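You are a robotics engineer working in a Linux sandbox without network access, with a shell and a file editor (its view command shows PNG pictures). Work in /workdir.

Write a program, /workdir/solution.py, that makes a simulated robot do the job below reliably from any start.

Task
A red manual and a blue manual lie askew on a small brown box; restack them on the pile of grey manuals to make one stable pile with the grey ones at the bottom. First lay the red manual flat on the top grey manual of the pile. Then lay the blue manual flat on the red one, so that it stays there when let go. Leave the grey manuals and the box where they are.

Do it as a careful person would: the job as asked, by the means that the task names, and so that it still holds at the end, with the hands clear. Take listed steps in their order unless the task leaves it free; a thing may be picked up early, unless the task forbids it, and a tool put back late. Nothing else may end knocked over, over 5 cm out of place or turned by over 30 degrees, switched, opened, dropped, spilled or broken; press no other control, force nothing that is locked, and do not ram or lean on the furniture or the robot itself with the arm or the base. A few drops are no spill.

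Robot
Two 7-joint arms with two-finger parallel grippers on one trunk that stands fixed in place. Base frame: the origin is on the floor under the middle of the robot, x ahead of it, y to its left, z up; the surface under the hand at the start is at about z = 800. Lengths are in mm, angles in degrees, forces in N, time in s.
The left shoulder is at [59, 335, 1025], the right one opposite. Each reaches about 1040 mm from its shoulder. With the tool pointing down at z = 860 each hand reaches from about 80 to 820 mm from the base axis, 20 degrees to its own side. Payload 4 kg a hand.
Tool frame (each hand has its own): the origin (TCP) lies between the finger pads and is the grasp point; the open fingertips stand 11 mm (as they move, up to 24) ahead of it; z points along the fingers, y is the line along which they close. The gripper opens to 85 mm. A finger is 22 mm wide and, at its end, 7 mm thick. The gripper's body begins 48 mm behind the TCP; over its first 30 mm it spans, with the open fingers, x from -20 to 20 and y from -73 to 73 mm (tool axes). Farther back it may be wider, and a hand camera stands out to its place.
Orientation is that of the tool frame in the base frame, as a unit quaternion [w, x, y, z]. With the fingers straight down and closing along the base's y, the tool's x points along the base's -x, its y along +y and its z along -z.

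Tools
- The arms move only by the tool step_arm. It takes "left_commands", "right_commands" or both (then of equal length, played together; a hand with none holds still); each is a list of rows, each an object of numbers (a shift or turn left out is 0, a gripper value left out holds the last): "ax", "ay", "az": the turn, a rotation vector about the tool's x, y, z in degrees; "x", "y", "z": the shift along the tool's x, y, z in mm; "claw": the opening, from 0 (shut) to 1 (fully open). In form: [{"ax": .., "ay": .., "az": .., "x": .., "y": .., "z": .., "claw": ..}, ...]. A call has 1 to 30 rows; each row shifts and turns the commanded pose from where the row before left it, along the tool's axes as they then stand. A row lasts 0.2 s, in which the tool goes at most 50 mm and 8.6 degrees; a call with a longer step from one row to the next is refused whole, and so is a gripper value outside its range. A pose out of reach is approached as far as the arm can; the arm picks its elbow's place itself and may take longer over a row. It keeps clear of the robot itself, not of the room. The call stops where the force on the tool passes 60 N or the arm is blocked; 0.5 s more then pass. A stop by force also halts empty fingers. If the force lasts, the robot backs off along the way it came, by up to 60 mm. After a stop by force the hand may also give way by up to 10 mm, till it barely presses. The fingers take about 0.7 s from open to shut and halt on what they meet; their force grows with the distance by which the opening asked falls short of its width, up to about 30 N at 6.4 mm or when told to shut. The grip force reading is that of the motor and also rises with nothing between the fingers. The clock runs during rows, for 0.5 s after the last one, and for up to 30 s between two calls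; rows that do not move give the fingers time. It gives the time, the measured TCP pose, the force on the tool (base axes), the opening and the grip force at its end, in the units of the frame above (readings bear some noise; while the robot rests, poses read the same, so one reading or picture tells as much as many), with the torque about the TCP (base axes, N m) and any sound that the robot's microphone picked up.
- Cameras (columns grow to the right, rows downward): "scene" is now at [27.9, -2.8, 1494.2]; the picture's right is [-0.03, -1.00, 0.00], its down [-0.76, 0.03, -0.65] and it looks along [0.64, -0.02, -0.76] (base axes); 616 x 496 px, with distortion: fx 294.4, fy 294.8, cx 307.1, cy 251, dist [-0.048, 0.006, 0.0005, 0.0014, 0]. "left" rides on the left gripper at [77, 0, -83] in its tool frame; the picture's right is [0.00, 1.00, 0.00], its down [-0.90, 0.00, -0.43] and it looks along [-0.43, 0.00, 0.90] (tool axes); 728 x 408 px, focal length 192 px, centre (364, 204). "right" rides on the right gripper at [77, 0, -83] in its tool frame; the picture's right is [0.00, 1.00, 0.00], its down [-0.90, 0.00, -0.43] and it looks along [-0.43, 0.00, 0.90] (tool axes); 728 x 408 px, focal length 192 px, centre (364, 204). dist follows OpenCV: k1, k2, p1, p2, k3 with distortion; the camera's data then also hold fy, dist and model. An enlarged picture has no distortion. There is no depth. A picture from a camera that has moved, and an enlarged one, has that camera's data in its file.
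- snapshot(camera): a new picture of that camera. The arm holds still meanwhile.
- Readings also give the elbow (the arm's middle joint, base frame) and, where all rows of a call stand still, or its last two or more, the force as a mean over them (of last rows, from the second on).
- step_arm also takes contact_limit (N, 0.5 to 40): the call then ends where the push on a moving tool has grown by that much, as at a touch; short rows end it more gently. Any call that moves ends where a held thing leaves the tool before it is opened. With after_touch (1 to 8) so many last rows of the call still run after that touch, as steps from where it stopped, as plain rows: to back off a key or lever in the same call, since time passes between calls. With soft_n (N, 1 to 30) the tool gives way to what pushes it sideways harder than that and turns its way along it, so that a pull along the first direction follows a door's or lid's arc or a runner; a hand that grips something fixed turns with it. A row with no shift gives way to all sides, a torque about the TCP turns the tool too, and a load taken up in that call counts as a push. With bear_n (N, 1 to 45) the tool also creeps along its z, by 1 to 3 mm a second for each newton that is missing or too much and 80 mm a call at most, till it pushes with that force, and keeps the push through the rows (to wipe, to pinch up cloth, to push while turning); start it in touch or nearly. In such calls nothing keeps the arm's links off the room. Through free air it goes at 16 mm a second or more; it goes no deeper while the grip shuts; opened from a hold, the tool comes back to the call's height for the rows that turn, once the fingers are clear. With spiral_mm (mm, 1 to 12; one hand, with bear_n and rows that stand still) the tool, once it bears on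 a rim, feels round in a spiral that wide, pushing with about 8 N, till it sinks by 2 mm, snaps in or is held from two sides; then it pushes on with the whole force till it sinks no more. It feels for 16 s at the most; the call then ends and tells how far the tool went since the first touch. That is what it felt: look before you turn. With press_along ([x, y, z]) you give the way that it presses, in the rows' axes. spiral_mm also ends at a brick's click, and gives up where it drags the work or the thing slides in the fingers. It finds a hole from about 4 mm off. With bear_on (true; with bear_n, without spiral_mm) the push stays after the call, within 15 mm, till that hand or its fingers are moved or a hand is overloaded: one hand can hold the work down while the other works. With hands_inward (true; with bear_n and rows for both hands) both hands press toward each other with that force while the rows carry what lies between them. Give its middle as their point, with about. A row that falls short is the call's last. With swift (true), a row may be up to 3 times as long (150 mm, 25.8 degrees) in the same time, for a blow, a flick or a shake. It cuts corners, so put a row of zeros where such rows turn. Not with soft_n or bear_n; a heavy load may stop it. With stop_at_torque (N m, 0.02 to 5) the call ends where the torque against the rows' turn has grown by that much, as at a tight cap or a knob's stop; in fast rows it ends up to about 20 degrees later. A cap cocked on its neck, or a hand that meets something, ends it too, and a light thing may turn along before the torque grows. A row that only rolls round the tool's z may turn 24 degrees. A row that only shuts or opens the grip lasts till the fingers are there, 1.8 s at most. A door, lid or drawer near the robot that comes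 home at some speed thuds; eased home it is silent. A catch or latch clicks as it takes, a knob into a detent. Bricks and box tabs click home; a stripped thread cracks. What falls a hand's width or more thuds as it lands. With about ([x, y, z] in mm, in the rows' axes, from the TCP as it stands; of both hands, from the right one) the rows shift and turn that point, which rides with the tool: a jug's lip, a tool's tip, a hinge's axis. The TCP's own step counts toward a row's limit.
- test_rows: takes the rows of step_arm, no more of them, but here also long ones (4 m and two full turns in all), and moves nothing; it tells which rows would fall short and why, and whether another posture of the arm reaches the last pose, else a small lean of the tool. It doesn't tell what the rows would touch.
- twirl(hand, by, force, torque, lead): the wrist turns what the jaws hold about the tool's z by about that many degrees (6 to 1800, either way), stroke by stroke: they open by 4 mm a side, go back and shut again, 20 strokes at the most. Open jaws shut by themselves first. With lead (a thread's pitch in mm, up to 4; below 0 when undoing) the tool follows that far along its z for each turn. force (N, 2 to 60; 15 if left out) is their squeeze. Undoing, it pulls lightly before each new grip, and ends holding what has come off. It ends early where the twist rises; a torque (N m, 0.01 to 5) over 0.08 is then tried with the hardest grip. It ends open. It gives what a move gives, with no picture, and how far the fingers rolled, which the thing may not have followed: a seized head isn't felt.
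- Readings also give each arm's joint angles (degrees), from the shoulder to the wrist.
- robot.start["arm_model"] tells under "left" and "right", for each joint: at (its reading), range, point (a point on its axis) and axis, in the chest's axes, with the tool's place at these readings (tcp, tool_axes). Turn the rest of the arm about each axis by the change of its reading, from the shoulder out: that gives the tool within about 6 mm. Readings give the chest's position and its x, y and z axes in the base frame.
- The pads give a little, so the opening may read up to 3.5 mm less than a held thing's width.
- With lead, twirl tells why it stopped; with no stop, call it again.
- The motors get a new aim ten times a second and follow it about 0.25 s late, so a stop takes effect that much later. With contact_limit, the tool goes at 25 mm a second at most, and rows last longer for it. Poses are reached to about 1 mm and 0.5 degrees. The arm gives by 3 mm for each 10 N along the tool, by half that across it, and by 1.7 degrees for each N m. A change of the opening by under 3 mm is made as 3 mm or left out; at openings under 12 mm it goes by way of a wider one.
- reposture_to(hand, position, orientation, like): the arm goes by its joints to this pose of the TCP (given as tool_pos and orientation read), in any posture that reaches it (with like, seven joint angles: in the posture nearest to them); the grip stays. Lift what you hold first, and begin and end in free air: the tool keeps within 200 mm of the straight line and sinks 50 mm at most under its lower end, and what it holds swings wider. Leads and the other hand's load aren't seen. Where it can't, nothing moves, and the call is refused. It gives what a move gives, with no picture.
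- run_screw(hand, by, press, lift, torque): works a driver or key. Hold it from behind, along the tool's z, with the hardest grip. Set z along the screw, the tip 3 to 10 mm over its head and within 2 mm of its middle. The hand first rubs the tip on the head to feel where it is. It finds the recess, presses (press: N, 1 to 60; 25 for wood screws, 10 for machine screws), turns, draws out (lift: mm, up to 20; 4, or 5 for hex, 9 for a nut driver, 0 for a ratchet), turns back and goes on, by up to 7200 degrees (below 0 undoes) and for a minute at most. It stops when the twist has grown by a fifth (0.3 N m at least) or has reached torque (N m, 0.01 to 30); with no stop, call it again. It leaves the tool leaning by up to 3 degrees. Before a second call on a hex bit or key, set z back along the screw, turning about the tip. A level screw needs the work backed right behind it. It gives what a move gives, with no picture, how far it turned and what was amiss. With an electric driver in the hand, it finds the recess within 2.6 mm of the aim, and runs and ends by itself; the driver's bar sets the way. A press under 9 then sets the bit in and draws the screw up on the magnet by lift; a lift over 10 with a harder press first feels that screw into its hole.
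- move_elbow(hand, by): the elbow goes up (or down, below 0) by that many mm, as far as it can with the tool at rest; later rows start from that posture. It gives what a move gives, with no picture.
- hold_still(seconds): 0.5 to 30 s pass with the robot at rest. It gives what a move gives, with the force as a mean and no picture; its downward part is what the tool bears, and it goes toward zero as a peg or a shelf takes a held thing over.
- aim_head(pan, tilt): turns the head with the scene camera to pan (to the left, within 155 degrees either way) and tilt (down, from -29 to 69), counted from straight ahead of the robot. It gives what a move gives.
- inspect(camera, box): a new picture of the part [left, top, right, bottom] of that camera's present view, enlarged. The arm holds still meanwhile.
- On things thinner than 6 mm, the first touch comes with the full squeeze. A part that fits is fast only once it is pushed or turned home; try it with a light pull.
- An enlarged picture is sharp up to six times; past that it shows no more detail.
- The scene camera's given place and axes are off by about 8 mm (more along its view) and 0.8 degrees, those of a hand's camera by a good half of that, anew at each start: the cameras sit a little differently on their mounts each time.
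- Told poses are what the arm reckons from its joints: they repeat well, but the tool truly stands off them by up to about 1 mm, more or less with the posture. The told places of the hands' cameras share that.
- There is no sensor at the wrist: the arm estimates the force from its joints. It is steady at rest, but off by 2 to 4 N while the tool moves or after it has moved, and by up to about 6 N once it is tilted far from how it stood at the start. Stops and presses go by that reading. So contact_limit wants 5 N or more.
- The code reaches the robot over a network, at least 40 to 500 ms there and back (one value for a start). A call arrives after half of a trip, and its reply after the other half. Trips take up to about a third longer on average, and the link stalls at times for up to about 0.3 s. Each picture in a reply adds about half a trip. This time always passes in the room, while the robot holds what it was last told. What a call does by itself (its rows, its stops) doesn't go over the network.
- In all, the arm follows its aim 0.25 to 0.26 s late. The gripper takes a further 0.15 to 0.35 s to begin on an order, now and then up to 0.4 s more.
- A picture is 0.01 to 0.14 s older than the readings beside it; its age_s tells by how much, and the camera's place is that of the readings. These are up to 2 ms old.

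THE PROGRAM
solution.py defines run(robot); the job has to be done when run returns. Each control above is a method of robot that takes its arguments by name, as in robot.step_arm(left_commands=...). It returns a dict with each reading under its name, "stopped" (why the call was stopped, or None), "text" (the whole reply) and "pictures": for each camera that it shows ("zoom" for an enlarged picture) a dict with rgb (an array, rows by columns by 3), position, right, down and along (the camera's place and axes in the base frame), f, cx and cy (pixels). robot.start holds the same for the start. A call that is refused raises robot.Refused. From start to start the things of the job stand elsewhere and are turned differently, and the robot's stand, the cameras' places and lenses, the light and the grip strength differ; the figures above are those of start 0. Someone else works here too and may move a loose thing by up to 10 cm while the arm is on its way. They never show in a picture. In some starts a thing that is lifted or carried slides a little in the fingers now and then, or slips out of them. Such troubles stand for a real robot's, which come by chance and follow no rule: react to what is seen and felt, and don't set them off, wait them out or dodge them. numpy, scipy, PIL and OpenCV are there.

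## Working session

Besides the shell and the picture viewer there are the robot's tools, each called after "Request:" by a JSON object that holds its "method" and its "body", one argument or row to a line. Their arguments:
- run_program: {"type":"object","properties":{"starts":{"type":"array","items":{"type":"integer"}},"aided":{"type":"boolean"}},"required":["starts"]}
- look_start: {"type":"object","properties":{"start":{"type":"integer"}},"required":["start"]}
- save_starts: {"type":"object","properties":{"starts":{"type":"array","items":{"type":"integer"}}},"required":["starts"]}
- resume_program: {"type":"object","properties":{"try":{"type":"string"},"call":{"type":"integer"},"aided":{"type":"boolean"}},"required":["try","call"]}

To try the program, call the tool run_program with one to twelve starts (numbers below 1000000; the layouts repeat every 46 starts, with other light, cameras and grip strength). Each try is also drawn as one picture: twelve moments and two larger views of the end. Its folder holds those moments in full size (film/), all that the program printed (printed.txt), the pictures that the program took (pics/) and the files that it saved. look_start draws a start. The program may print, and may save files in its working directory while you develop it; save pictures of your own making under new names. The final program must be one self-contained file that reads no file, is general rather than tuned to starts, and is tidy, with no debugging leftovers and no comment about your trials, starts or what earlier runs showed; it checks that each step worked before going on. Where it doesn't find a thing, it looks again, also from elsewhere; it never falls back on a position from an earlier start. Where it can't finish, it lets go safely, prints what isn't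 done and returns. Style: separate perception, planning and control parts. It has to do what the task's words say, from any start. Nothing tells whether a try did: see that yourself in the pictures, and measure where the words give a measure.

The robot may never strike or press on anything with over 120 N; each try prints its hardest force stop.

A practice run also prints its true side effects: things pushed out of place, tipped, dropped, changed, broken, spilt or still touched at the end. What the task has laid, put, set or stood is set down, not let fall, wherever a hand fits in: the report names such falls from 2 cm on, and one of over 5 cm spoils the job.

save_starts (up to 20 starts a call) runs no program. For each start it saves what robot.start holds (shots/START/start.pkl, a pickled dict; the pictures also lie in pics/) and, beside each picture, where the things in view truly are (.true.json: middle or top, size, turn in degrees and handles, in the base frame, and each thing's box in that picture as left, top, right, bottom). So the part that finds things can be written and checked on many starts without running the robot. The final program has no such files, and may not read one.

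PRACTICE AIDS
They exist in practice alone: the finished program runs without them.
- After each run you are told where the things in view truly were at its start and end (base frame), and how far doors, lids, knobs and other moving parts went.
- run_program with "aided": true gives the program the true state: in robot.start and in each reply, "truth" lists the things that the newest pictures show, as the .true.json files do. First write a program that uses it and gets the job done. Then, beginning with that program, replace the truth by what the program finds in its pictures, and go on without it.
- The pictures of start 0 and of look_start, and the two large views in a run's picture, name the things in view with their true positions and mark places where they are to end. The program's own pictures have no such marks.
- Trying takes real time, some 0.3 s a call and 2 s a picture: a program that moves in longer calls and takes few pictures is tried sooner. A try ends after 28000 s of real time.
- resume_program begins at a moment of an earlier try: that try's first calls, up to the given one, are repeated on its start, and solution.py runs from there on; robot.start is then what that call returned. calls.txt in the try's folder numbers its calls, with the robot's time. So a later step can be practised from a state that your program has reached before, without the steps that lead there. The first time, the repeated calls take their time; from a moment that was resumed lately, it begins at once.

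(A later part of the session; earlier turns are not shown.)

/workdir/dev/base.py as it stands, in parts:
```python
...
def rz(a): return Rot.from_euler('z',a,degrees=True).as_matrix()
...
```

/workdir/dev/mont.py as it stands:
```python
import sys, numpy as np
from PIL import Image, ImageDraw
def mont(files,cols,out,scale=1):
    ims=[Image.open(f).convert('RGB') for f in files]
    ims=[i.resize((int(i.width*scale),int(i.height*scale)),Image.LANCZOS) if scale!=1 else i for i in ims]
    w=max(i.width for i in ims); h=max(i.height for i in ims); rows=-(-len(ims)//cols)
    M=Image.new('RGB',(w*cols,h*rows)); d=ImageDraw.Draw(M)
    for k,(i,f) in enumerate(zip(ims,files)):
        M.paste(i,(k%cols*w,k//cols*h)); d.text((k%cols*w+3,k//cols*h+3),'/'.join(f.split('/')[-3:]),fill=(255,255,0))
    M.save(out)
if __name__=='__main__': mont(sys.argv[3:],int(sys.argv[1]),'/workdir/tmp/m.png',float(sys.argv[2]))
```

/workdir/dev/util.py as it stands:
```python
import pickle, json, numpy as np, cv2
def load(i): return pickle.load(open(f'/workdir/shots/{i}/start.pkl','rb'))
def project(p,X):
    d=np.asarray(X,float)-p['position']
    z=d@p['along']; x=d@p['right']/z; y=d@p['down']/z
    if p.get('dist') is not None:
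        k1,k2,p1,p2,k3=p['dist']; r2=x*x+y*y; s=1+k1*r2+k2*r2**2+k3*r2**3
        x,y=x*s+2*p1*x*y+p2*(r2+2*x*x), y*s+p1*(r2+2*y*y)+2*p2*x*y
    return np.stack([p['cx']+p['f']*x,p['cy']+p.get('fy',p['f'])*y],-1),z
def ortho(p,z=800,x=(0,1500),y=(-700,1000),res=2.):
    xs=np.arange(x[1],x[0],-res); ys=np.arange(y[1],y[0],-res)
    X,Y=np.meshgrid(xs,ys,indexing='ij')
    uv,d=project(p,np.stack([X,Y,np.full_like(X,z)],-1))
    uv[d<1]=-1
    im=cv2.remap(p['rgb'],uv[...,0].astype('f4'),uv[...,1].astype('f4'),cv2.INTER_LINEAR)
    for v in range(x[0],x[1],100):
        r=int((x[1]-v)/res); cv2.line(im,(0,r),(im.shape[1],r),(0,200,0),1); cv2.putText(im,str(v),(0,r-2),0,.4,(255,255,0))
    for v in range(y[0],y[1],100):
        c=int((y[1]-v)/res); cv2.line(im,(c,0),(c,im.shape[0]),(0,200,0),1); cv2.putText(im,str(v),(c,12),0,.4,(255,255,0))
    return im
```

Request:
{"method": "run_program", "body": {
  "starts": [18],
  "aided": true
}}

```text
start 18: the program ran to its end; ended at 69 s after 52 calls; force stops 0; side effects: none; picture: runs/004_start18/film.png
truly, at the start (base frame, mm): lab manual middle [629.0, 50.0, 903.0], turned -30.0 degrees; lab manual middle [862.0, 311.0, 830.0], turned 49.0 degrees; lab manual middle [636.0, 43.0, 891.0], turned -45.0 degrees; burn paper box middle [636.0, 43.0, 842.0], turned -45.0 degrees
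truly, at the end (base frame, mm): lab manual middle [856.0, 309.0, 842.0], turned 49.0 degrees; lab manual middle [862.0, 310.0, 830.0], turned 49.0 degrees; lab manual middle [636.0, 43.0, 891.0], turned -45.0 degrees; lab manual middle [862.0, 311.0, 818.0], turned 42.0 degrees; lab manual middle [862.0, 311.0, 806.0], turned 35.0 degrees; burn paper box middle [636.0, 43.0, 842.0], turned -45.0 degrees
   T [636.0, 43.0, 891.0] -45.0 0 [885.0, 897.0]
    T [862.0, 311.0, 818.0] 42.0 0 [812.0, 824.0]
    T [862.0, 311.0, 806.0] 35.0 0 [800.0, 812.0]
claw t 54.4 p [683.6 354.7 870.8] z [ 0.994  0.075 -0.077] x [ 0.069 -0.995 -0.071] F [6.8, 5.9, 2.4] T [0.0, -0.92, -0.99] w 84.0 0.1 q [-16.7, 68.6, -20.6, 126.4, 2.8, -98.0, 113.9] el [433.0, 447.9, 1180.8] stop None []
    T [823.0, 340.0, 842.0] 49.0 0 [836.0, 848.0]
    T [862.0, 311.0, 830.0] 49.0 0 [824.0, 836.0]
    T [636.0, 43.0, 891.0] -45.0 0 [885.0, 897.0]
    T [862.0, 311.0, 818.0] 42.0 0 [812.0, 824.0]
    T [862.0, 311.0, 806.0] 35.0 0 [800.0, 812.0]
out t 56.6 p [630.4 350.3 865.6] z [ 0.993  0.075 -0.087] x [ 0.069 -0.995 -0.073] F [3.4, 7.0, -4.6] T [0.04, -0.78, -1.26] w 85.1 0.1 q [-16.1, 71.8, -19.7, 135.1, 3.8, -109.3, 114.6] el [441.9, 445.9, 1157.9] stop None []
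    T [823.0, 340.0, 842.0] 49.0 0 [836.0, 848.0]
    T [862.0, 311.0, 830.0] 49.0 0 [824.0, 836.0]
    T [636.0, 43.0, 891.0] -45.0 0 [885.0, 897.0]
    T [862.0, 311.0, 818.0] 42.0 0 [812.0, 824.0]
    T [862.0, 311.0, 806.0] 35.0 0 [800.0, 812.0]
pushpose t 61.0 p [689.  462.6 900.2] z [ 0.683 -0.597 -0.421] x [ 0.316 -0.278  0.907] F [2.6, 2.8, -4.4] T [-0.41, -0.42, -0.63] w 85.1 0.0 q [-72.3, 85.3, -82.3, 88.6, 33.5, 30.0, 59.0] el [177.0, 732.0, 1065.0] stop None []
pushlow t 62.5 p [699.3 451.7 847.5] z [ 0.684 -0.595 -0.422] x [ 0.315 -0.28   0.907] F [1.2, 2.9, -4.2] T [-0.37, -0.42, -0.49] w 85.1 0.0 q [-70.3, 90.2, -79.4, 87.8, 35.6, 26.6, 61.8] el [192.0, 730.1, 1030.0] stop None []
push t 65.8 p [753.  405.9 848.4] z [ 0.681 -0.595 -0.426] x [ 0.324 -0.277  0.905] F [0.6, 6.4, -2.4] T [-0.66, -0.39, -0.77] w 85.1 1.1 q [-61.0, 88.7, -77.5, 82.8, 34.8, 22.8, 58.6] el [254.9, 703.1, 1039.8] stop None []
    T [856.0, 309.0, 842.0] 49.0 0 [836.0, 848.0]
    T [862.0, 310.0, 830.0] 49.0 0 [824.0, 836.0]
    T [636.0, 43.0, 891.0] -45.0 0 [885.0, 897.0]
    T [862.0, 311.0, 818.0] 42.0 0 [812.0, 824.0]
    T [862.0, 311.0, 806.0] 35.0 0 [800.0, 812.0]
back t 68.4 p [688.9 461.  900.1] z [ 0.688 -0.59  -0.422] x [ 0.316 -0.279  0.907] F [2.2, 3.5, -5.1] T [-0.49, -0.44, -0.64] w 85.1 0.0 q [-72.3, 84.6, -81.4, 89.3, 32.7, 28.6, 59.4] el [177.1, 732.0, 1069.9] stop None []
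    T [856.0, 309.0, 842.0] 49.0 0 [836.0, 848.0]
    T [862.0, 310.0, 830.0] 49.0 0 [824.0, 836.0]
    T [636.0, 43.0, 891.0] -45.0 0 [885.0, 897.0]
    T [862.0, 311.0, 818.0] 42.0 0 [812.0, 824.0]
    T [862.0, 311.0, 806.0] 35.0 0 [800.0, 812.0]
```

```bash
cd /workdir/runs/004_start18; grep -v -e '^    T \[636' -e '^    T \[862' printed.txt | cut -c1-300; ls pics/*.png; cd pics; python3 /workdir/dev/mont.py 3 1 $(ls *zoom.png | head -3)
```

```text
profile t 2.2 p [ 399.3 -150.6 1100.9] z [-0.626  0.285 -0.725] x [-0.659  0.303  0.688] F [-1.7, -0.4, -0.1] T [0.09, -0.3, -0.11] w 85.1 0.0 q [-5.5, 36.5, -29.7, 65.3, -15.1, 112.1, 129.5] el [306.0, -360.1, 1364.9] stop None []
claw t 3.1 p [ 399.9 -150.  1099.9] z [-0.626  0.286 -0.726] x [-0.66   0.3    0.688] F [-1.5, -0.8, -0.6] T [0.18, -0.44, -0.1] w 85.1 0.1 q [-5.4, 36.5, -29.8, 65.4, -15.0, 112.0, 129.5] el [306.0, -360.1, 1364.9] stop None []
claw t 5.3 p [ 399.9 -150.  1100. ] z [-0.625  0.284 -0.727] x [-0.662  0.302  0.687] F [-1.6, -0.8, -0.6] T [0.18, -0.44, -0.11] w 42.5 0.0 q [-5.4, 36.5, -29.8, 65.4, -15.0, 112.0, 129.5] el [306.0, -358.9, 1365.0] stop None []
claw t 7.0 p [ 399.9 -150.  1100. ] z [-0.625  0.284 -0.727] x [-0.662  0.302  0.687] F [-1.5, -0.8, -0.6] T [0.18, -0.45, -0.11] w 11.5 0.1 q [-5.4, 36.5, -29.8, 65.4, -15.0, 112.0, 129.5] el [306.0, -358.9, 1365.0] stop None []
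away t 10.6 p [ 379.8 -331.  1199.4] z [ 0.002  0.002 -1.   ] x [-1.     0.006 -0.002] F [0.8, -0.5, -0.4] T [0.02, 0.19, -0.15] w 85.1 0.0 q [-52.6, 5.1, -57.8, 75.5, 4.4, 101.6, 175.5] el [73.1, -361.1, 1444.0] stop None []
camera up? [ 0.10938165 -0.40821789  0.90630779]
[-12.54009503  36.22876184  11.3683993   89.21821931 108.7116166
 -84.68857626 -54.1045291 ]
repo t 22.4 p [ 608.5  228.3 1052.9] z [ 0.24  -0.876 -0.418] x [ 0.104 -0.405  0.908] F [1.7, 1.9, -4.3] T [-0.47, 0.03, -0.34] w 85.1 0.1 q [-13.0, 36.1, 10.9, 89.7, 108.6, -84.3, -53.5] el [301.3, 391.0, 1364.2] stop None []
clock: 22.4
left_tool_pos: [608.5, 228.3, 1052.9]
left_orientation: [0.326, 0.668, -0.513, 0.43]
left_force: [1.7, 1.9, -4.3]
left_wrist_torque: [-0.47, 0.03, -0.34]
left_gripper_width: 85.1
left_grip
pre t 26.5 p [597.6 266.9 903. ] z [ 0.251 -0.968 -0.004] x [-0.968 -0.251  0.007] F [0.9, 2.5, -3.5] T [-0.28, -0.14, -0.21] w 42.5 0.0 q [-28.5, 66.9, -1.9, 88.6, 102.8, -93.7, 65.4] el [397.9, 519.1, 1189.8] stop None []
in t 28.2 p [617.2 199.6 903.9] z [ 0.261 -0.965 -0.006] x [-0.965 -0.261 -0.001] F [0.6, 0.9, -4.9] T [-0.5, -0.14, -0.1] w 42.5 0.2 q [-22.8, 66.3, -5.2, 91.1, 97.1, -87.5, 66.9] el [413.1, 484.1, 1195.0] stop None []
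claw t 29.7 p [617.  199.7 903.5] z [ 0.261 -0.965  0.   ] x [-0.965 -0.261  0.   ] F [2.2, 0.6, -4.2] T [-0.36, -0.12, -0.35] w 11.8 43.4 q [-22.9, 66.6, -5.3, 91.0, 97.1, -87.7, 67.1] el [413.0, 485.0, 1193.1] stop None []
lift t 31.1 p [616.4 198.7 928.4] z [ 0.261 -0.965 -0.003] x [-0.965 -0.261 -0.   ] F [1.7, 2.0, -9.0] T [0.14, -0.13, -0.44] w 11.8 42.5 q [-23.0, 63.3, -5.6, 92.5, 97.0, -87.5, 65.3] el [404.0, 481.9, 1215.0] stop None []
    T [629.0, 49.0, 927.0] -30.0 1 [919.0, 935.0]
carry t 36.4 p [679.3 357.6 927.2] z [ 0.998  0.067 -0.003] x [ 0.067 -0.998  0.003] F [2.6, 6.6, -9.1] T [0.2, -0.41, -0.94] w 11.8 43.3 q [-19.6, 63.7, -23.8, 129.4, 4.2, -99.1, 111.8] el [412.0, 462.1, 1214.0] stop None []
tilt t 37.9 p [680.9 354.5 883.2] z [ 0.995  0.076 -0.069] x [ 0.071 -0.995 -0.073] F [3.6, 6.6, -6.9] T [-0.03, -0.07, -1.06] w 11.8 42.4 q [-16.8, 67.0, -21.0, 127.6, 2.4, -98.1, 113.9] el [428.1, 447.1, 1191.1] stop None []
    T [830.0, 339.0, 870.0] 49.0 6 [849.0, 890.0]
still t 39.5 p [680.8 354.4 883.9] z [ 0.995  0.077 -0.069] x [ 0.071 -0.995 -0.077] F [4.2, 6.0, -7.3] T [-0.01, -0.14, -1.03] w 11.8 42.7 q [-16.7, 66.9, -20.9, 127.7, 2.2, -98.1, 114.2] el [427.9, 445.9, 1192.1] stop None []
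down 8 t 41.1 p [680.9 355.8 877.7] z [ 0.995  0.069 -0.078] x [ 0.063 -0.995 -0.073] F [3.6, 7.4, -9.3] T [-0.08, -0.33, -1.2] w 11.8 42.7 q [-17.0, 67.4, -20.3, 127.4, 3.4, -97.7, 113.7] el [429.0, 448.9, 1188.0] stop None []
down 5 t 42.1 p [680.6 354.9 872.6] z [ 0.994  0.077 -0.073] x [ 0.071 -0.995 -0.073] F [3.9, 6.2, -8.2] T [0.02, -0.26, -1.11] w 11.8 43.1 q [-16.7, 68.5, -20.5, 127.0, 2.9, -98.7, 113.8] el [432.8, 448.1, 1181.1] stop None []
down 3 t 43.0 p [680.3 355.7 871.6] z [ 0.995  0.068 -0.072] x [ 0.062 -0.995 -0.079] F [3.9, 5.3, -7.8] T [0.04, -0.23, -1.05] w 11.8 42.9 q [-16.8, 68.5, -19.9, 127.0, 3.7, -98.7, 113.9] el [432.0, 448.1, 1180.9] stop None []
down 1 t 44.6 p [681.5 355.6 869.4] z [ 0.995  0.077 -0.066] x [ 0.072 -0.995 -0.071] F [3.0, 4.5, -5.4] T [-0.03, -0.57, -0.91] w 11.8 42.8 q [-16.6, 69.2, -20.1, 126.5, 3.4, -99.4, 113.7] el [435.0, 447.1, 1176.1] stop None []
down -1 t 45.5 p [680.8 355.9 867.4] z [ 0.995  0.07  -0.07 ] x [ 0.065 -0.995 -0.07 ] F [4.5, 5.8, -4.6] T [-0.05, -0.91, -0.8] w 11.8 43.2 q [-17.0, 69.5, -20.2, 126.5, 4.0, -99.3, 113.8] el [435.2, 450.1, 1174.1] stop None []
down -3 t 46.4 p [680.2 354.4 865.3] z [ 0.995  0.074 -0.07 ] x [ 0.07  -0.995 -0.066] F [2.5, 6.8, -3.9] T [-0.29, -1.12, -1.02] w 11.8 42.8 q [-16.7, 69.9, -20.3, 126.5, 3.5, -99.7, 113.8] el [436.1, 449.0, 1171.0] stop None []
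    T [829.0, 339.0, 854.0] 49.0 5 [836.0, 872.0]
claw t 48.1 p [680.1 354.3 863.9] z [ 0.994  0.074 -0.086] x [ 0.068 -0.995 -0.074] F [2.1, 6.3, -5.8] T [-0.01, -0.79, -1.1] w 21.5 0.8 q [-16.6, 69.2, -20.3, 126.7, 3.0, -98.4, 114.1] el [435.1, 448.0, 1176.0] stop None []
    T [828.0, 339.0, 851.0] 49.0 4 [836.0, 866.0]
claw t 49.6 p [680.3 354.5 864.7] z [ 0.994  0.075 -0.085] x [ 0.069 -0.995 -0.075] F [2.6, 6.3, -6.6] T [-0.01, -0.92, -1.09] w 34.0 1.2 q [-16.6, 69.1, -20.4, 126.7, 2.9, -98.3, 114.1] el [434.1, 448.2, 1177.0] stop None []
    T [827.0, 339.0, 848.0] 49.0 3 [836.0, 860.0]
claw t 51.2 p [680.5 354.5 864.5] z [ 0.994  0.074 -0.086] x [ 0.068 -0.995 -0.074] F [3.3, 6.0, -6.3] T [-0.01, -0.85, -1.05] w 51.1 0.6 q [-16.6, 69.1, -20.4, 126.6, 3.0, -98.3, 114.0] el [434.1, 448.2, 1177.0] stop None []
    T [824.0, 340.0, 844.0] 49.0 1 [836.0, 852.0]
claw t 52.7 p [680.6 354.4 864.9] z [ 0.994  0.073 -0.085] x [ 0.067 -0.995 -0.073] F [2.9, 5.6, -4.8] T [0.05, -0.91, -0.99] w 68.1 0.0 q [-16.6, 69.1, -20.4, 126.7, 2.9, -98.2, 114.0] el [434.1, 448.2, 1177.0] stop None []
    T [823.0, 340.0, 842.0] 49.0 0 [836.0, 848.0]
claw t 54.4 p [683.6 354.7 870.8] z [ 0.994  0.075 -0.077] x [ 0.069 -0.995 -0.071] F [6.8, 5.9, 2.4] T [0.0, -0.92, -0.99] w 84.0 0.1 q [-16.7, 68.6, -20.6, 126.4, 2.8, -98.0, 113.9] el [433.0, 447.9, 1180.8] stop None []
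    T [823.0, 340.0, 842.0] 49.0 0 [836.0, 848.0]
out t 56.6 p [630.4 350.3 865.6] z [ 0.993  0.075 -0.087] x [ 0.069 -0.995 -0.073] F [3.4, 7.0, -4.6] T [0.04, -0.78, -1.26] w 85.1 0.1 q [-16.1, 71.8, -19.7, 135.1, 3.8, -109.3, 114.6] el [441.9, 445.9, 1157.9] stop None []
    T [823.0, 340.0, 842.0] 49.0 0 [836.0, 848.0]
pushpose t 61.0 p [689.  462.6 900.2] z [ 0.683 -0.597 -0.421] x [ 0.316 -0.278  0.907] F [2.6, 2.8, -4.4] T [-0.41, -0.42, -0.63] w 85.1 0.0 q [-72.3, 85.3, -82.3, 88.6, 33.5, 30.0, 59.0] el [177.0, 732.0, 1065.0] stop None []
pushlow t 62.5 p [699.3 451.7 847.5] z [ 0.684 -0.595 -0.422] x [ 0.315 -0.28   0.907] F [1.2, 2.9, -4.2] T [-0.37, -0.42, -0.49] w 85.1 0.0 q [-70.3, 90.2, -79.4, 87.8, 35.6, 26.6, 61.8] el [192.0, 730.1, 1030.0] stop None []
push t 65.8 p [753.  405.9 848.4] z [ 0.681 -0.595 -0.426] x [ 0.324 -0.277  0.905] F [0.6, 6.4, -2.4] T [-0.66, -0.39, -0.77] w 85.1 1.1 q [-61.0, 88.7, -77.5, 82.8, 34.8, 22.8, 58.6] el [254.9, 703.1, 1039.8] stop None []
    T [856.0, 309.0, 842.0] 49.0 0 [836.0, 848.0]
back t 68.4 p [688.9 461.  900.1] z [ 0.688 -0.59  -0.422] x [ 0.316 -0.279  0.907] F [2.2, 3.5, -5.1] T [-0.49, -0.44, -0.64] w 85.1 0.0 q [-72.3, 84.6, -81.4, 89.3, 32.7, 28.6, 59.4] el [177.1, 732.0, 1069.9] stop None []
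    T [856.0, 309.0, 842.0] 49.0 0 [836.0, 848.0]
pics/000_left.png
pics/000_right.png
pics/000_scene.png
pics/003_zoom.png
pics/006_zoom.png
pics/008_zoom.png
pics/013_left.png
pics/019_zoom.png
pics/023_zoom.png
pics/024_left.png
pics/033_zoom.png
pics/034_left.png
pics/037_zoom.png
pics/039_zoom.png
pics/041_zoom.png
pics/043_zoom.png
pics/046_zoom.png
pics/047_left.png
pics/049_zoom.png
pics/050_left.png
pics/053_left.png
pics/055_left.png
pics/057_zoom.png
pics/058_left.png
pics/061_zoom.png
pics/062_left.png
```

View /workdir/tmp/m.png

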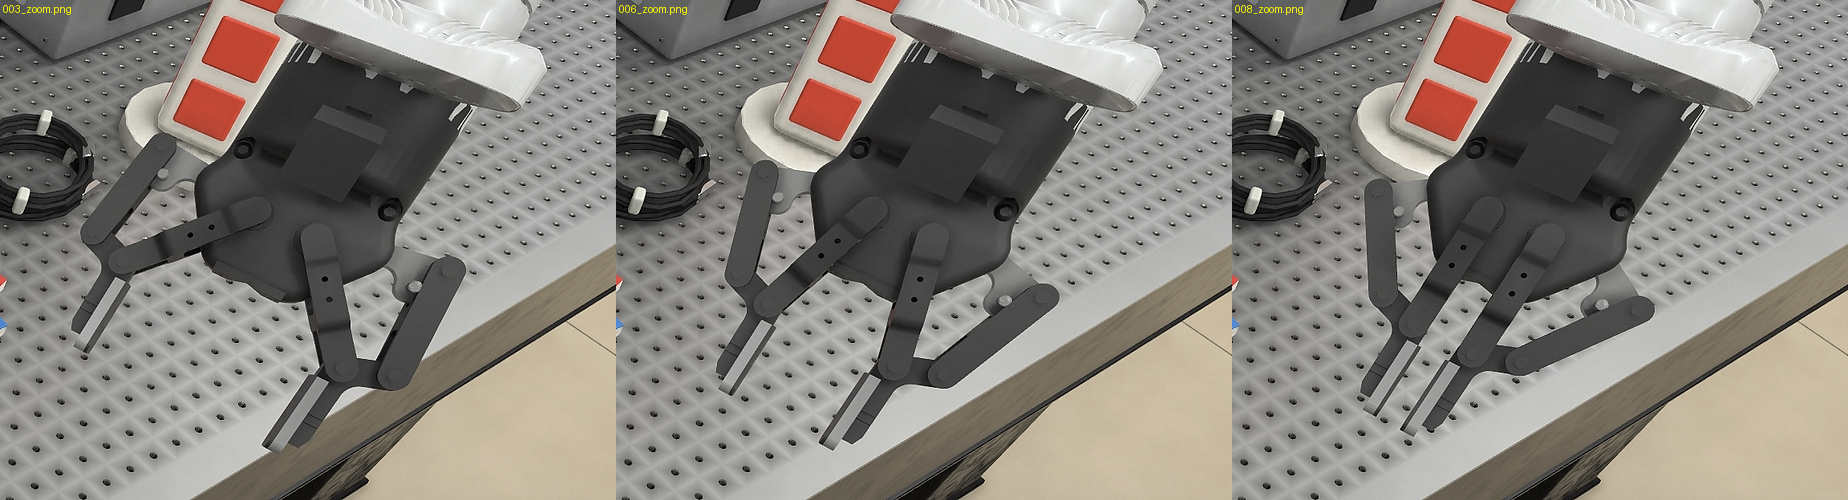

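```bash
cd /workdir/runs/004_start18/pics; python3 /workdir/dev/mont.py 3 0.9 013_left.png 019_zoom.png 023_zoom.png 034_left.png 033_zoom.png 046_zoom.png 047_left.png 049_zoom.png 053_left.png 055_left.png 057_zoom.png 061_zoom.png
```

```text
(no output)
```

View /workdir/tmp/m.png

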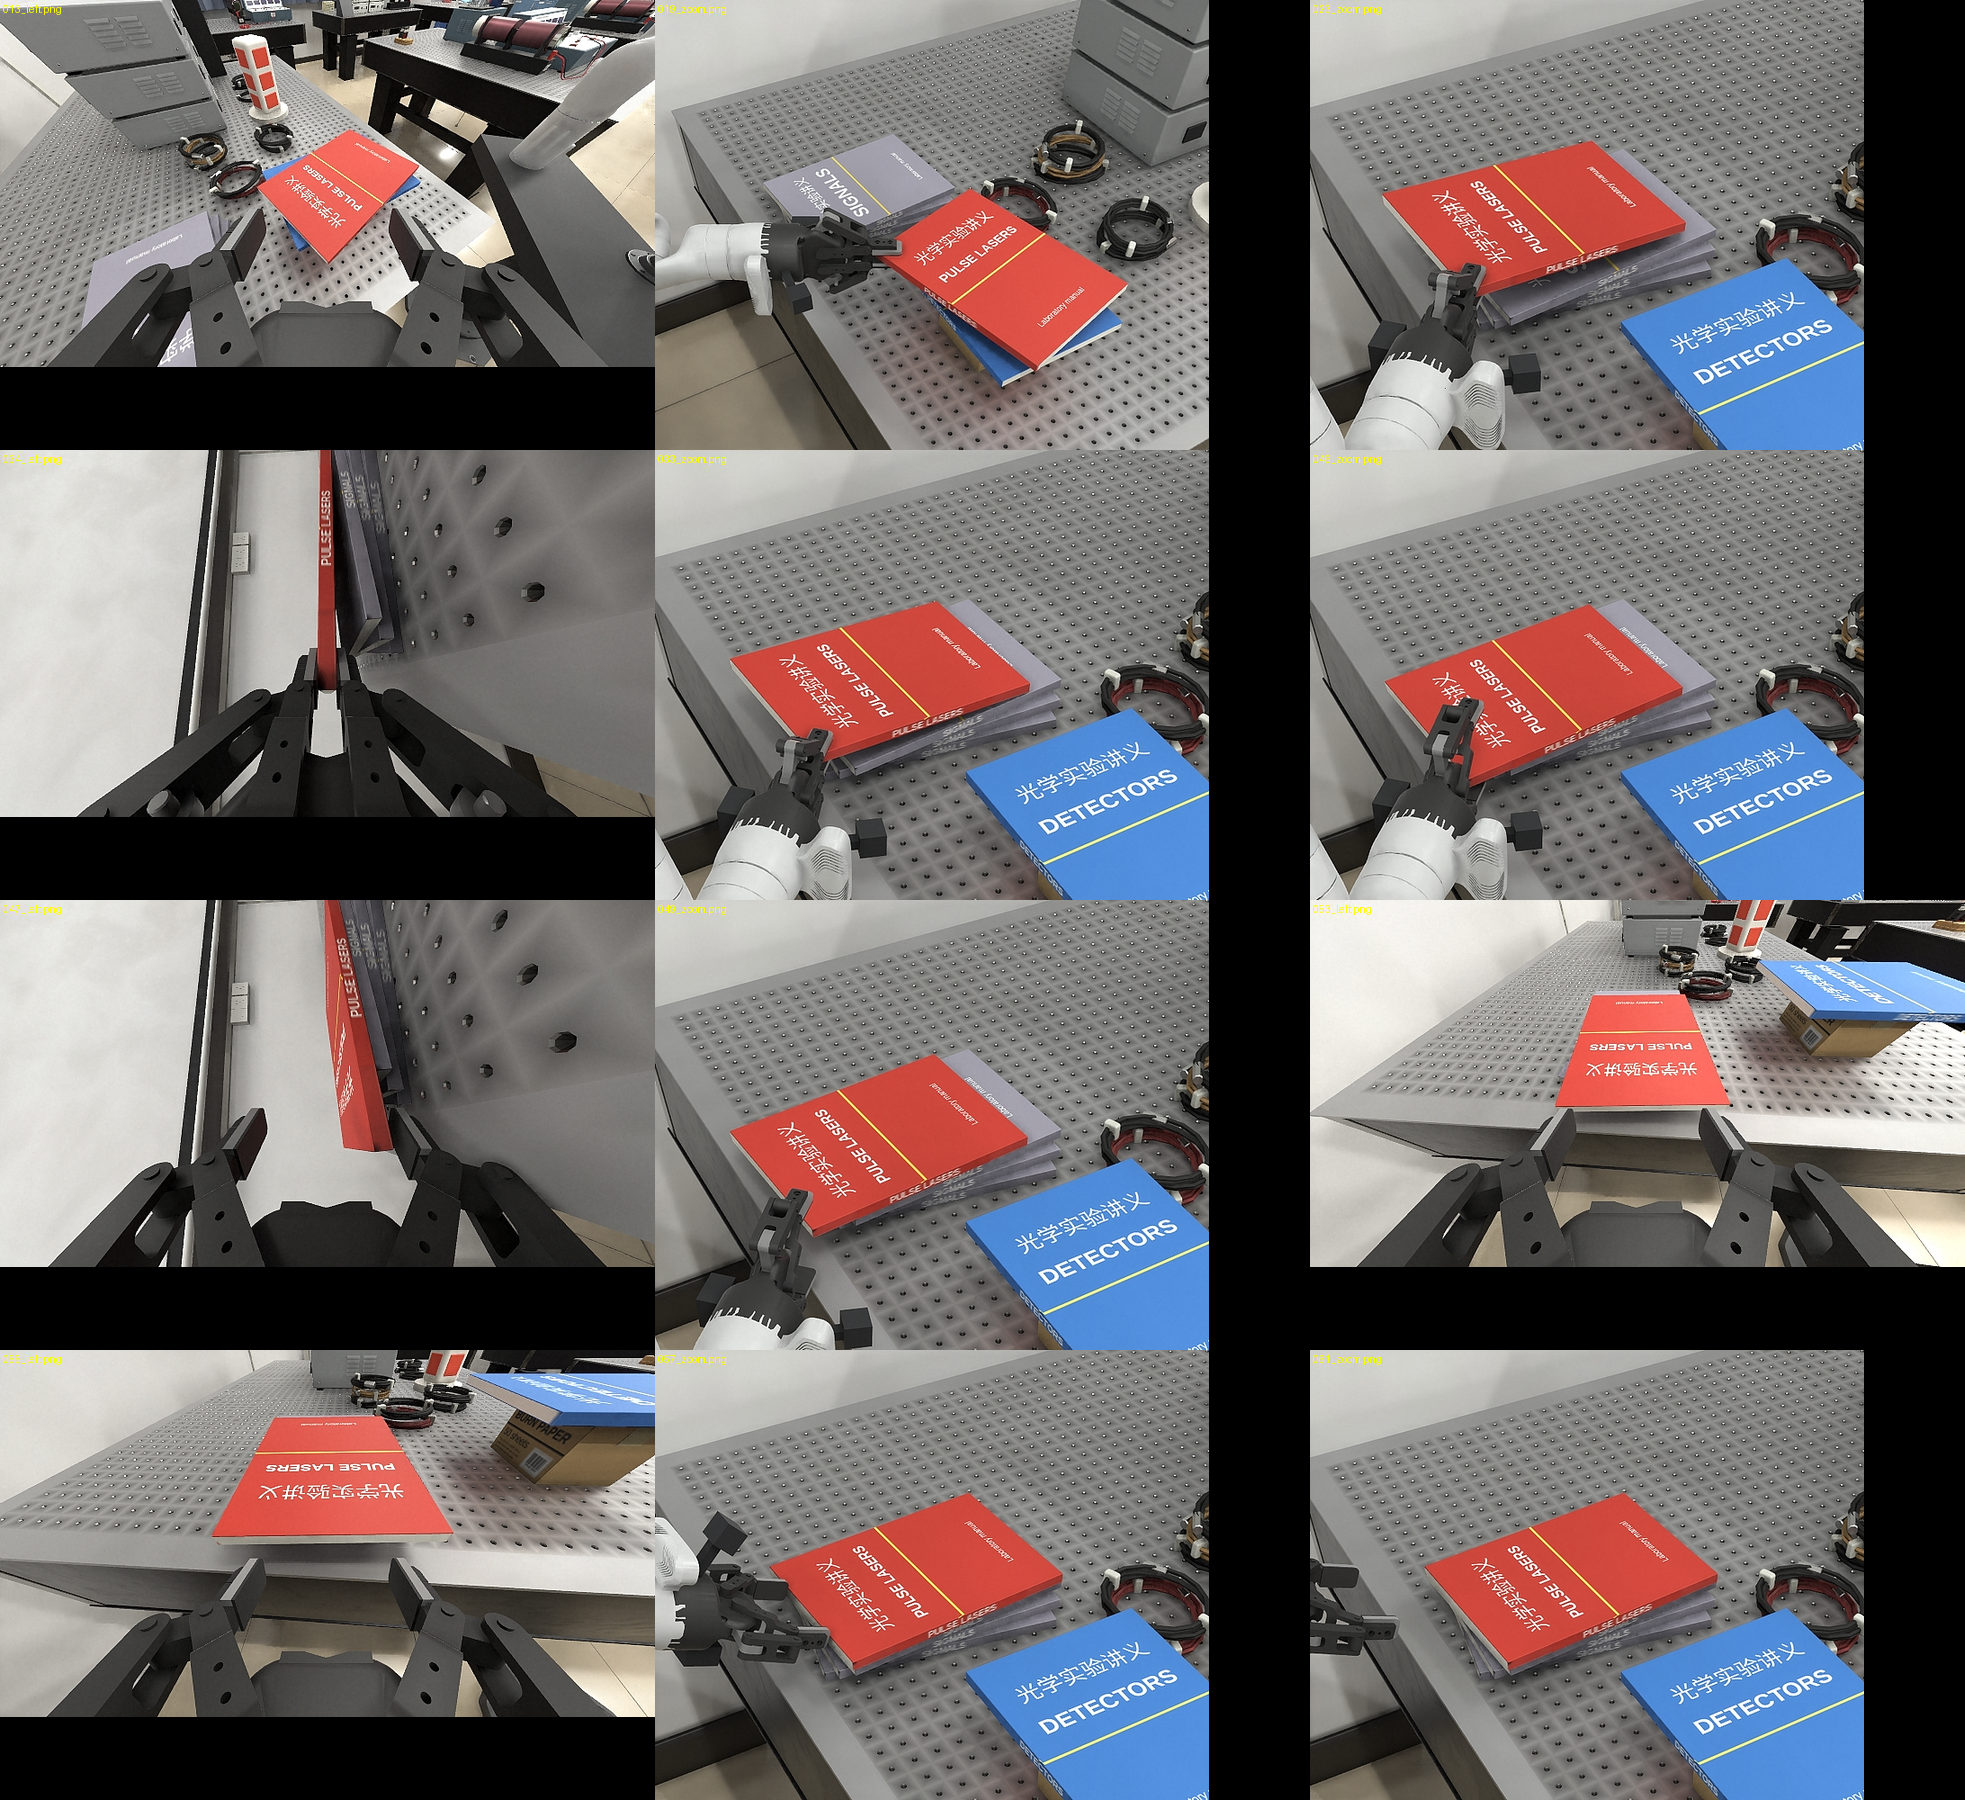

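```bash
cd /workdir/dev; cat > col.py <<'E'
from util import *
from base import rz
from PIL import Image
tiles=[]
for i in range(30):
    s=load(i); p=s['pictures']['scene']
    T={}
    for c in ['scene','left','right']:
        for t in json.load(open(f'../shots/{i}/pics/000_{c}.true.json'))['things']:
            if t['name']=='lab manual': T[t['centre'][2]]=t
    def med(t,xs,ys,dz=6):
        P=np.array([[x,y,dz] for x in xs for y in ys])@rz(t['yaw']).T+t['centre']; uv,_=project(p,P)
        return np.median(p['rgb'][uv[:,1].astype(int),uv[:,0].astype(int)],0)
    g=med(T[830],range(-60,61,10),range(-100,-20,10)); r=med(T[903],range(-60,61,10),range(-100,100,10)); tb=med(T[891],range(-100,60,10),range(-260,-200,10),-91)
    wb=np.median(np.log(p['rgb'].reshape(-1,3)+8.)-np.log(p['rgb'].reshape(-1,3)[:,1:2]+8.),0)
    L=lambda c:(np.log(c+8)-np.log(c[1]+8))[[0,2]]
    print(i,'grey',g,'table',tb,'red',r,'rel',(L(g)-L(tb)).round(2),'wb',(L(tb)-wb[[0,2]]).round(2))
    im=cv2.GaussianBlur(p['rgb'].astype('f4'),(0,0),1.2); l=np.log(im+8); f=l[...,2]-l[...,1]-wb[2]
    if i<12: tiles.append(np.clip(128+f*800,0,255).astype('u1'))
Image.fromarray(np.vstack([np.hstack(tiles[r*4:r*4+4]) for r in range(3)])).resize((1848,1116)).save('../tmp/m.png')
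E
python3 col.py
cat > /workdir/tmp/t.py <<'E'
import sys; sys.path.insert(0,'/workdir/dev')
from util import *
from base import rz
from PIL import Image
def pic(f):
    p={k:(np.array(v) if isinstance(v,list) else v) for k,v in json.load(open(f+'.json')).items()}; p['rgb']=np.array(Image.open(f+'.png').convert('RGB')); return p
out=[]
for f,c,y in [('../runs/003_start0/pics/004_zoom',[629,50,909],-30),('../runs/004_start18/pics/061_zoom',[856,309,848],49),('../runs/003_start0/pics/019_zoom',[867,406,836],49)]:
    p=pic(f); X,Y=np.meshgrid(np.arange(-150,150,.5),np.arange(190,-190,-.5)); P=np.stack([X,Y,0*X],-1)@rz(y).T+c
    uv,_=project(p,P); out.append(cv2.remap(p['rgb'],uv[...,0].astype('f4'),uv[...,1].astype('f4'),1))
Image.fromarray(np.hstack(out)).save('../tmp/m2.png')
E
python3 ../tmp/t.py
```

```text
0 grey [157. 151. 166.] table [142. 137. 138.] red [195.  68.  60.] rel [0.   0.08] wb [0.01 0.01]
1 grey [153.  149.5 159. ] table [153.5 147.  143.5] red [204.  72.  61.] rel [-0.02  0.08] wb [0.02 0.01]
2 grey [139. 137. 146.] table [140.  136.5 134.5] red [179.  63.  53.] rel [-0.01  0.07] wb [0.02 0.01]
3 grey [144. 139. 152.] table [138.5 133.5 134.5] red [179.  62.  55.] rel [-0.    0.08] wb [0.01 0.01]
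4 grey [188. 188. 215.] table [183.5 185.  195.5] red [242.   94.   87.5] rel [0.01 0.08] wb [0.01 0.02]
5 grey [148. 146. 164.] table [140. 137. 141.] red [197.  70.  62.] rel [-0.01  0.08] wb [0.02 0.  ]
6 grey [111. 115. 133.] table [112. 116. 122.] red [141.  52.  47.] rel [-0.    0.09] wb [0.01 0.01]
7 grey [146. 131. 137.] table [142.5 128.  122. ] red [190.  60.  50.] rel [0.   0.09] wb [-0.    0.01]
8 grey [152. 140. 141.] table [147.  134.5 124. ] red [198.5  66.   52. ] rel [-0.01  0.08] wb [0.01 0.02]
9 grey [140.5 137.5 149. ] table [137.  133.5 132.5] red [177.  63.  54.] rel [-0.    0.08] wb [0.02 0.01]
10 grey [179. 174. 186.] table [170. 165. 162.] red [228.  82.  70.] rel [-0.    0.08] wb [0.01 0.01]
11 grey [151. 146. 157.] table [153.  146.5 145. ] red [206.  72.  62.] rel [-0.01  0.08] wb [0.02 0.01]
12 grey [163. 156. 162.] table [148.5 142.  137. ] red [209.   72.5  61. ] rel [-0.    0.07] wb [-0.01  0.02]
13 grey [132. 128. 138.] table [132.5 130.  127. ] red [172.  61.  51.] rel [0.01 0.09] wb [ 0. -0.]
14 grey [142. 119. 122.] table [129. 106.  98.] red [185.  56.  44.] rel [-0.02  0.1 ] wb [0.03 0.  ]
15 grey [143. 139. 157.] table [136.  132.5 137. ] red [181.  65.  59.] rel [0.   0.08] wb [0.01 0.01]
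16 grey [161. 152. 165.] table [150. 143. 142.] red [206.  72.  63.] rel [0.01 0.08] wb [0.02 0.02]
17 grey [154. 144. 153.] table [158.  145.  140.5] red [206.  70.  59.] rel [-0.02  0.09] wb [0.02 0.01]
18 grey [163. 162. 173.] table [169. 168. 165.] red [213.  77.  66.] rel [0.   0.08] wb [0.01 0.01]
19 grey [178. 169. 180.] table [174.  163.  160.5] red [233.   80.5  68. ] rel [-0.01  0.08] wb [0.02 0.02]
20 grey [136.5 133.  147. ] table [130. 125. 127.] red [175.  60.  53.] rel [-0.01  0.08] wb [0.02 0.01]
21 grey [134. 133. 143.] table [132. 133. 128.] red [160.   59.5  51. ] rel [0.01 0.1 ] wb [-0.01  0.  ]
22 grey [150. 151. 167.] table [140. 139. 139.] red [191.  69.  61.] rel [-0.01  0.1 ] wb [0.02 0.  ]
23 grey [171. 166. 180.] table [162.5 156.  155.5] red [227.  80.  69.] rel [-0.01  0.08] wb [0.02 0.01]
24 grey [145. 137. 147.] table [141. 132. 130.] red [192.  65.  56.] rel [-0.01  0.08] wb [0.02 0.01]
25 grey [149. 149. 164.] table [147. 145. 147.] red [193.  69.  61.] rel [-0.01  0.08] wb [0.01 0.01]
26 grey [132. 132. 143.] table [133.5 132.  132. ] red [177.  63.  55.] rel [-0.01  0.08] wb [0.01 0.01]
27 grey [140. 134. 145.] table [133.  126.  125.5] red [180.  62.  53.] rel [-0.01  0.08] wb [0.02 0.01]
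28 grey [134. 135. 153.] table [141.5 140.  143. ] red [177.  65.  58.] rel [-0.02  0.1 ] wb [ 0.03 -0.  ]
29 grey [147. 142. 153.] table [131.  123.5 122. ] red [201.  70.  60.] rel [-0.02  0.08] wb [0.03 0.01]
```

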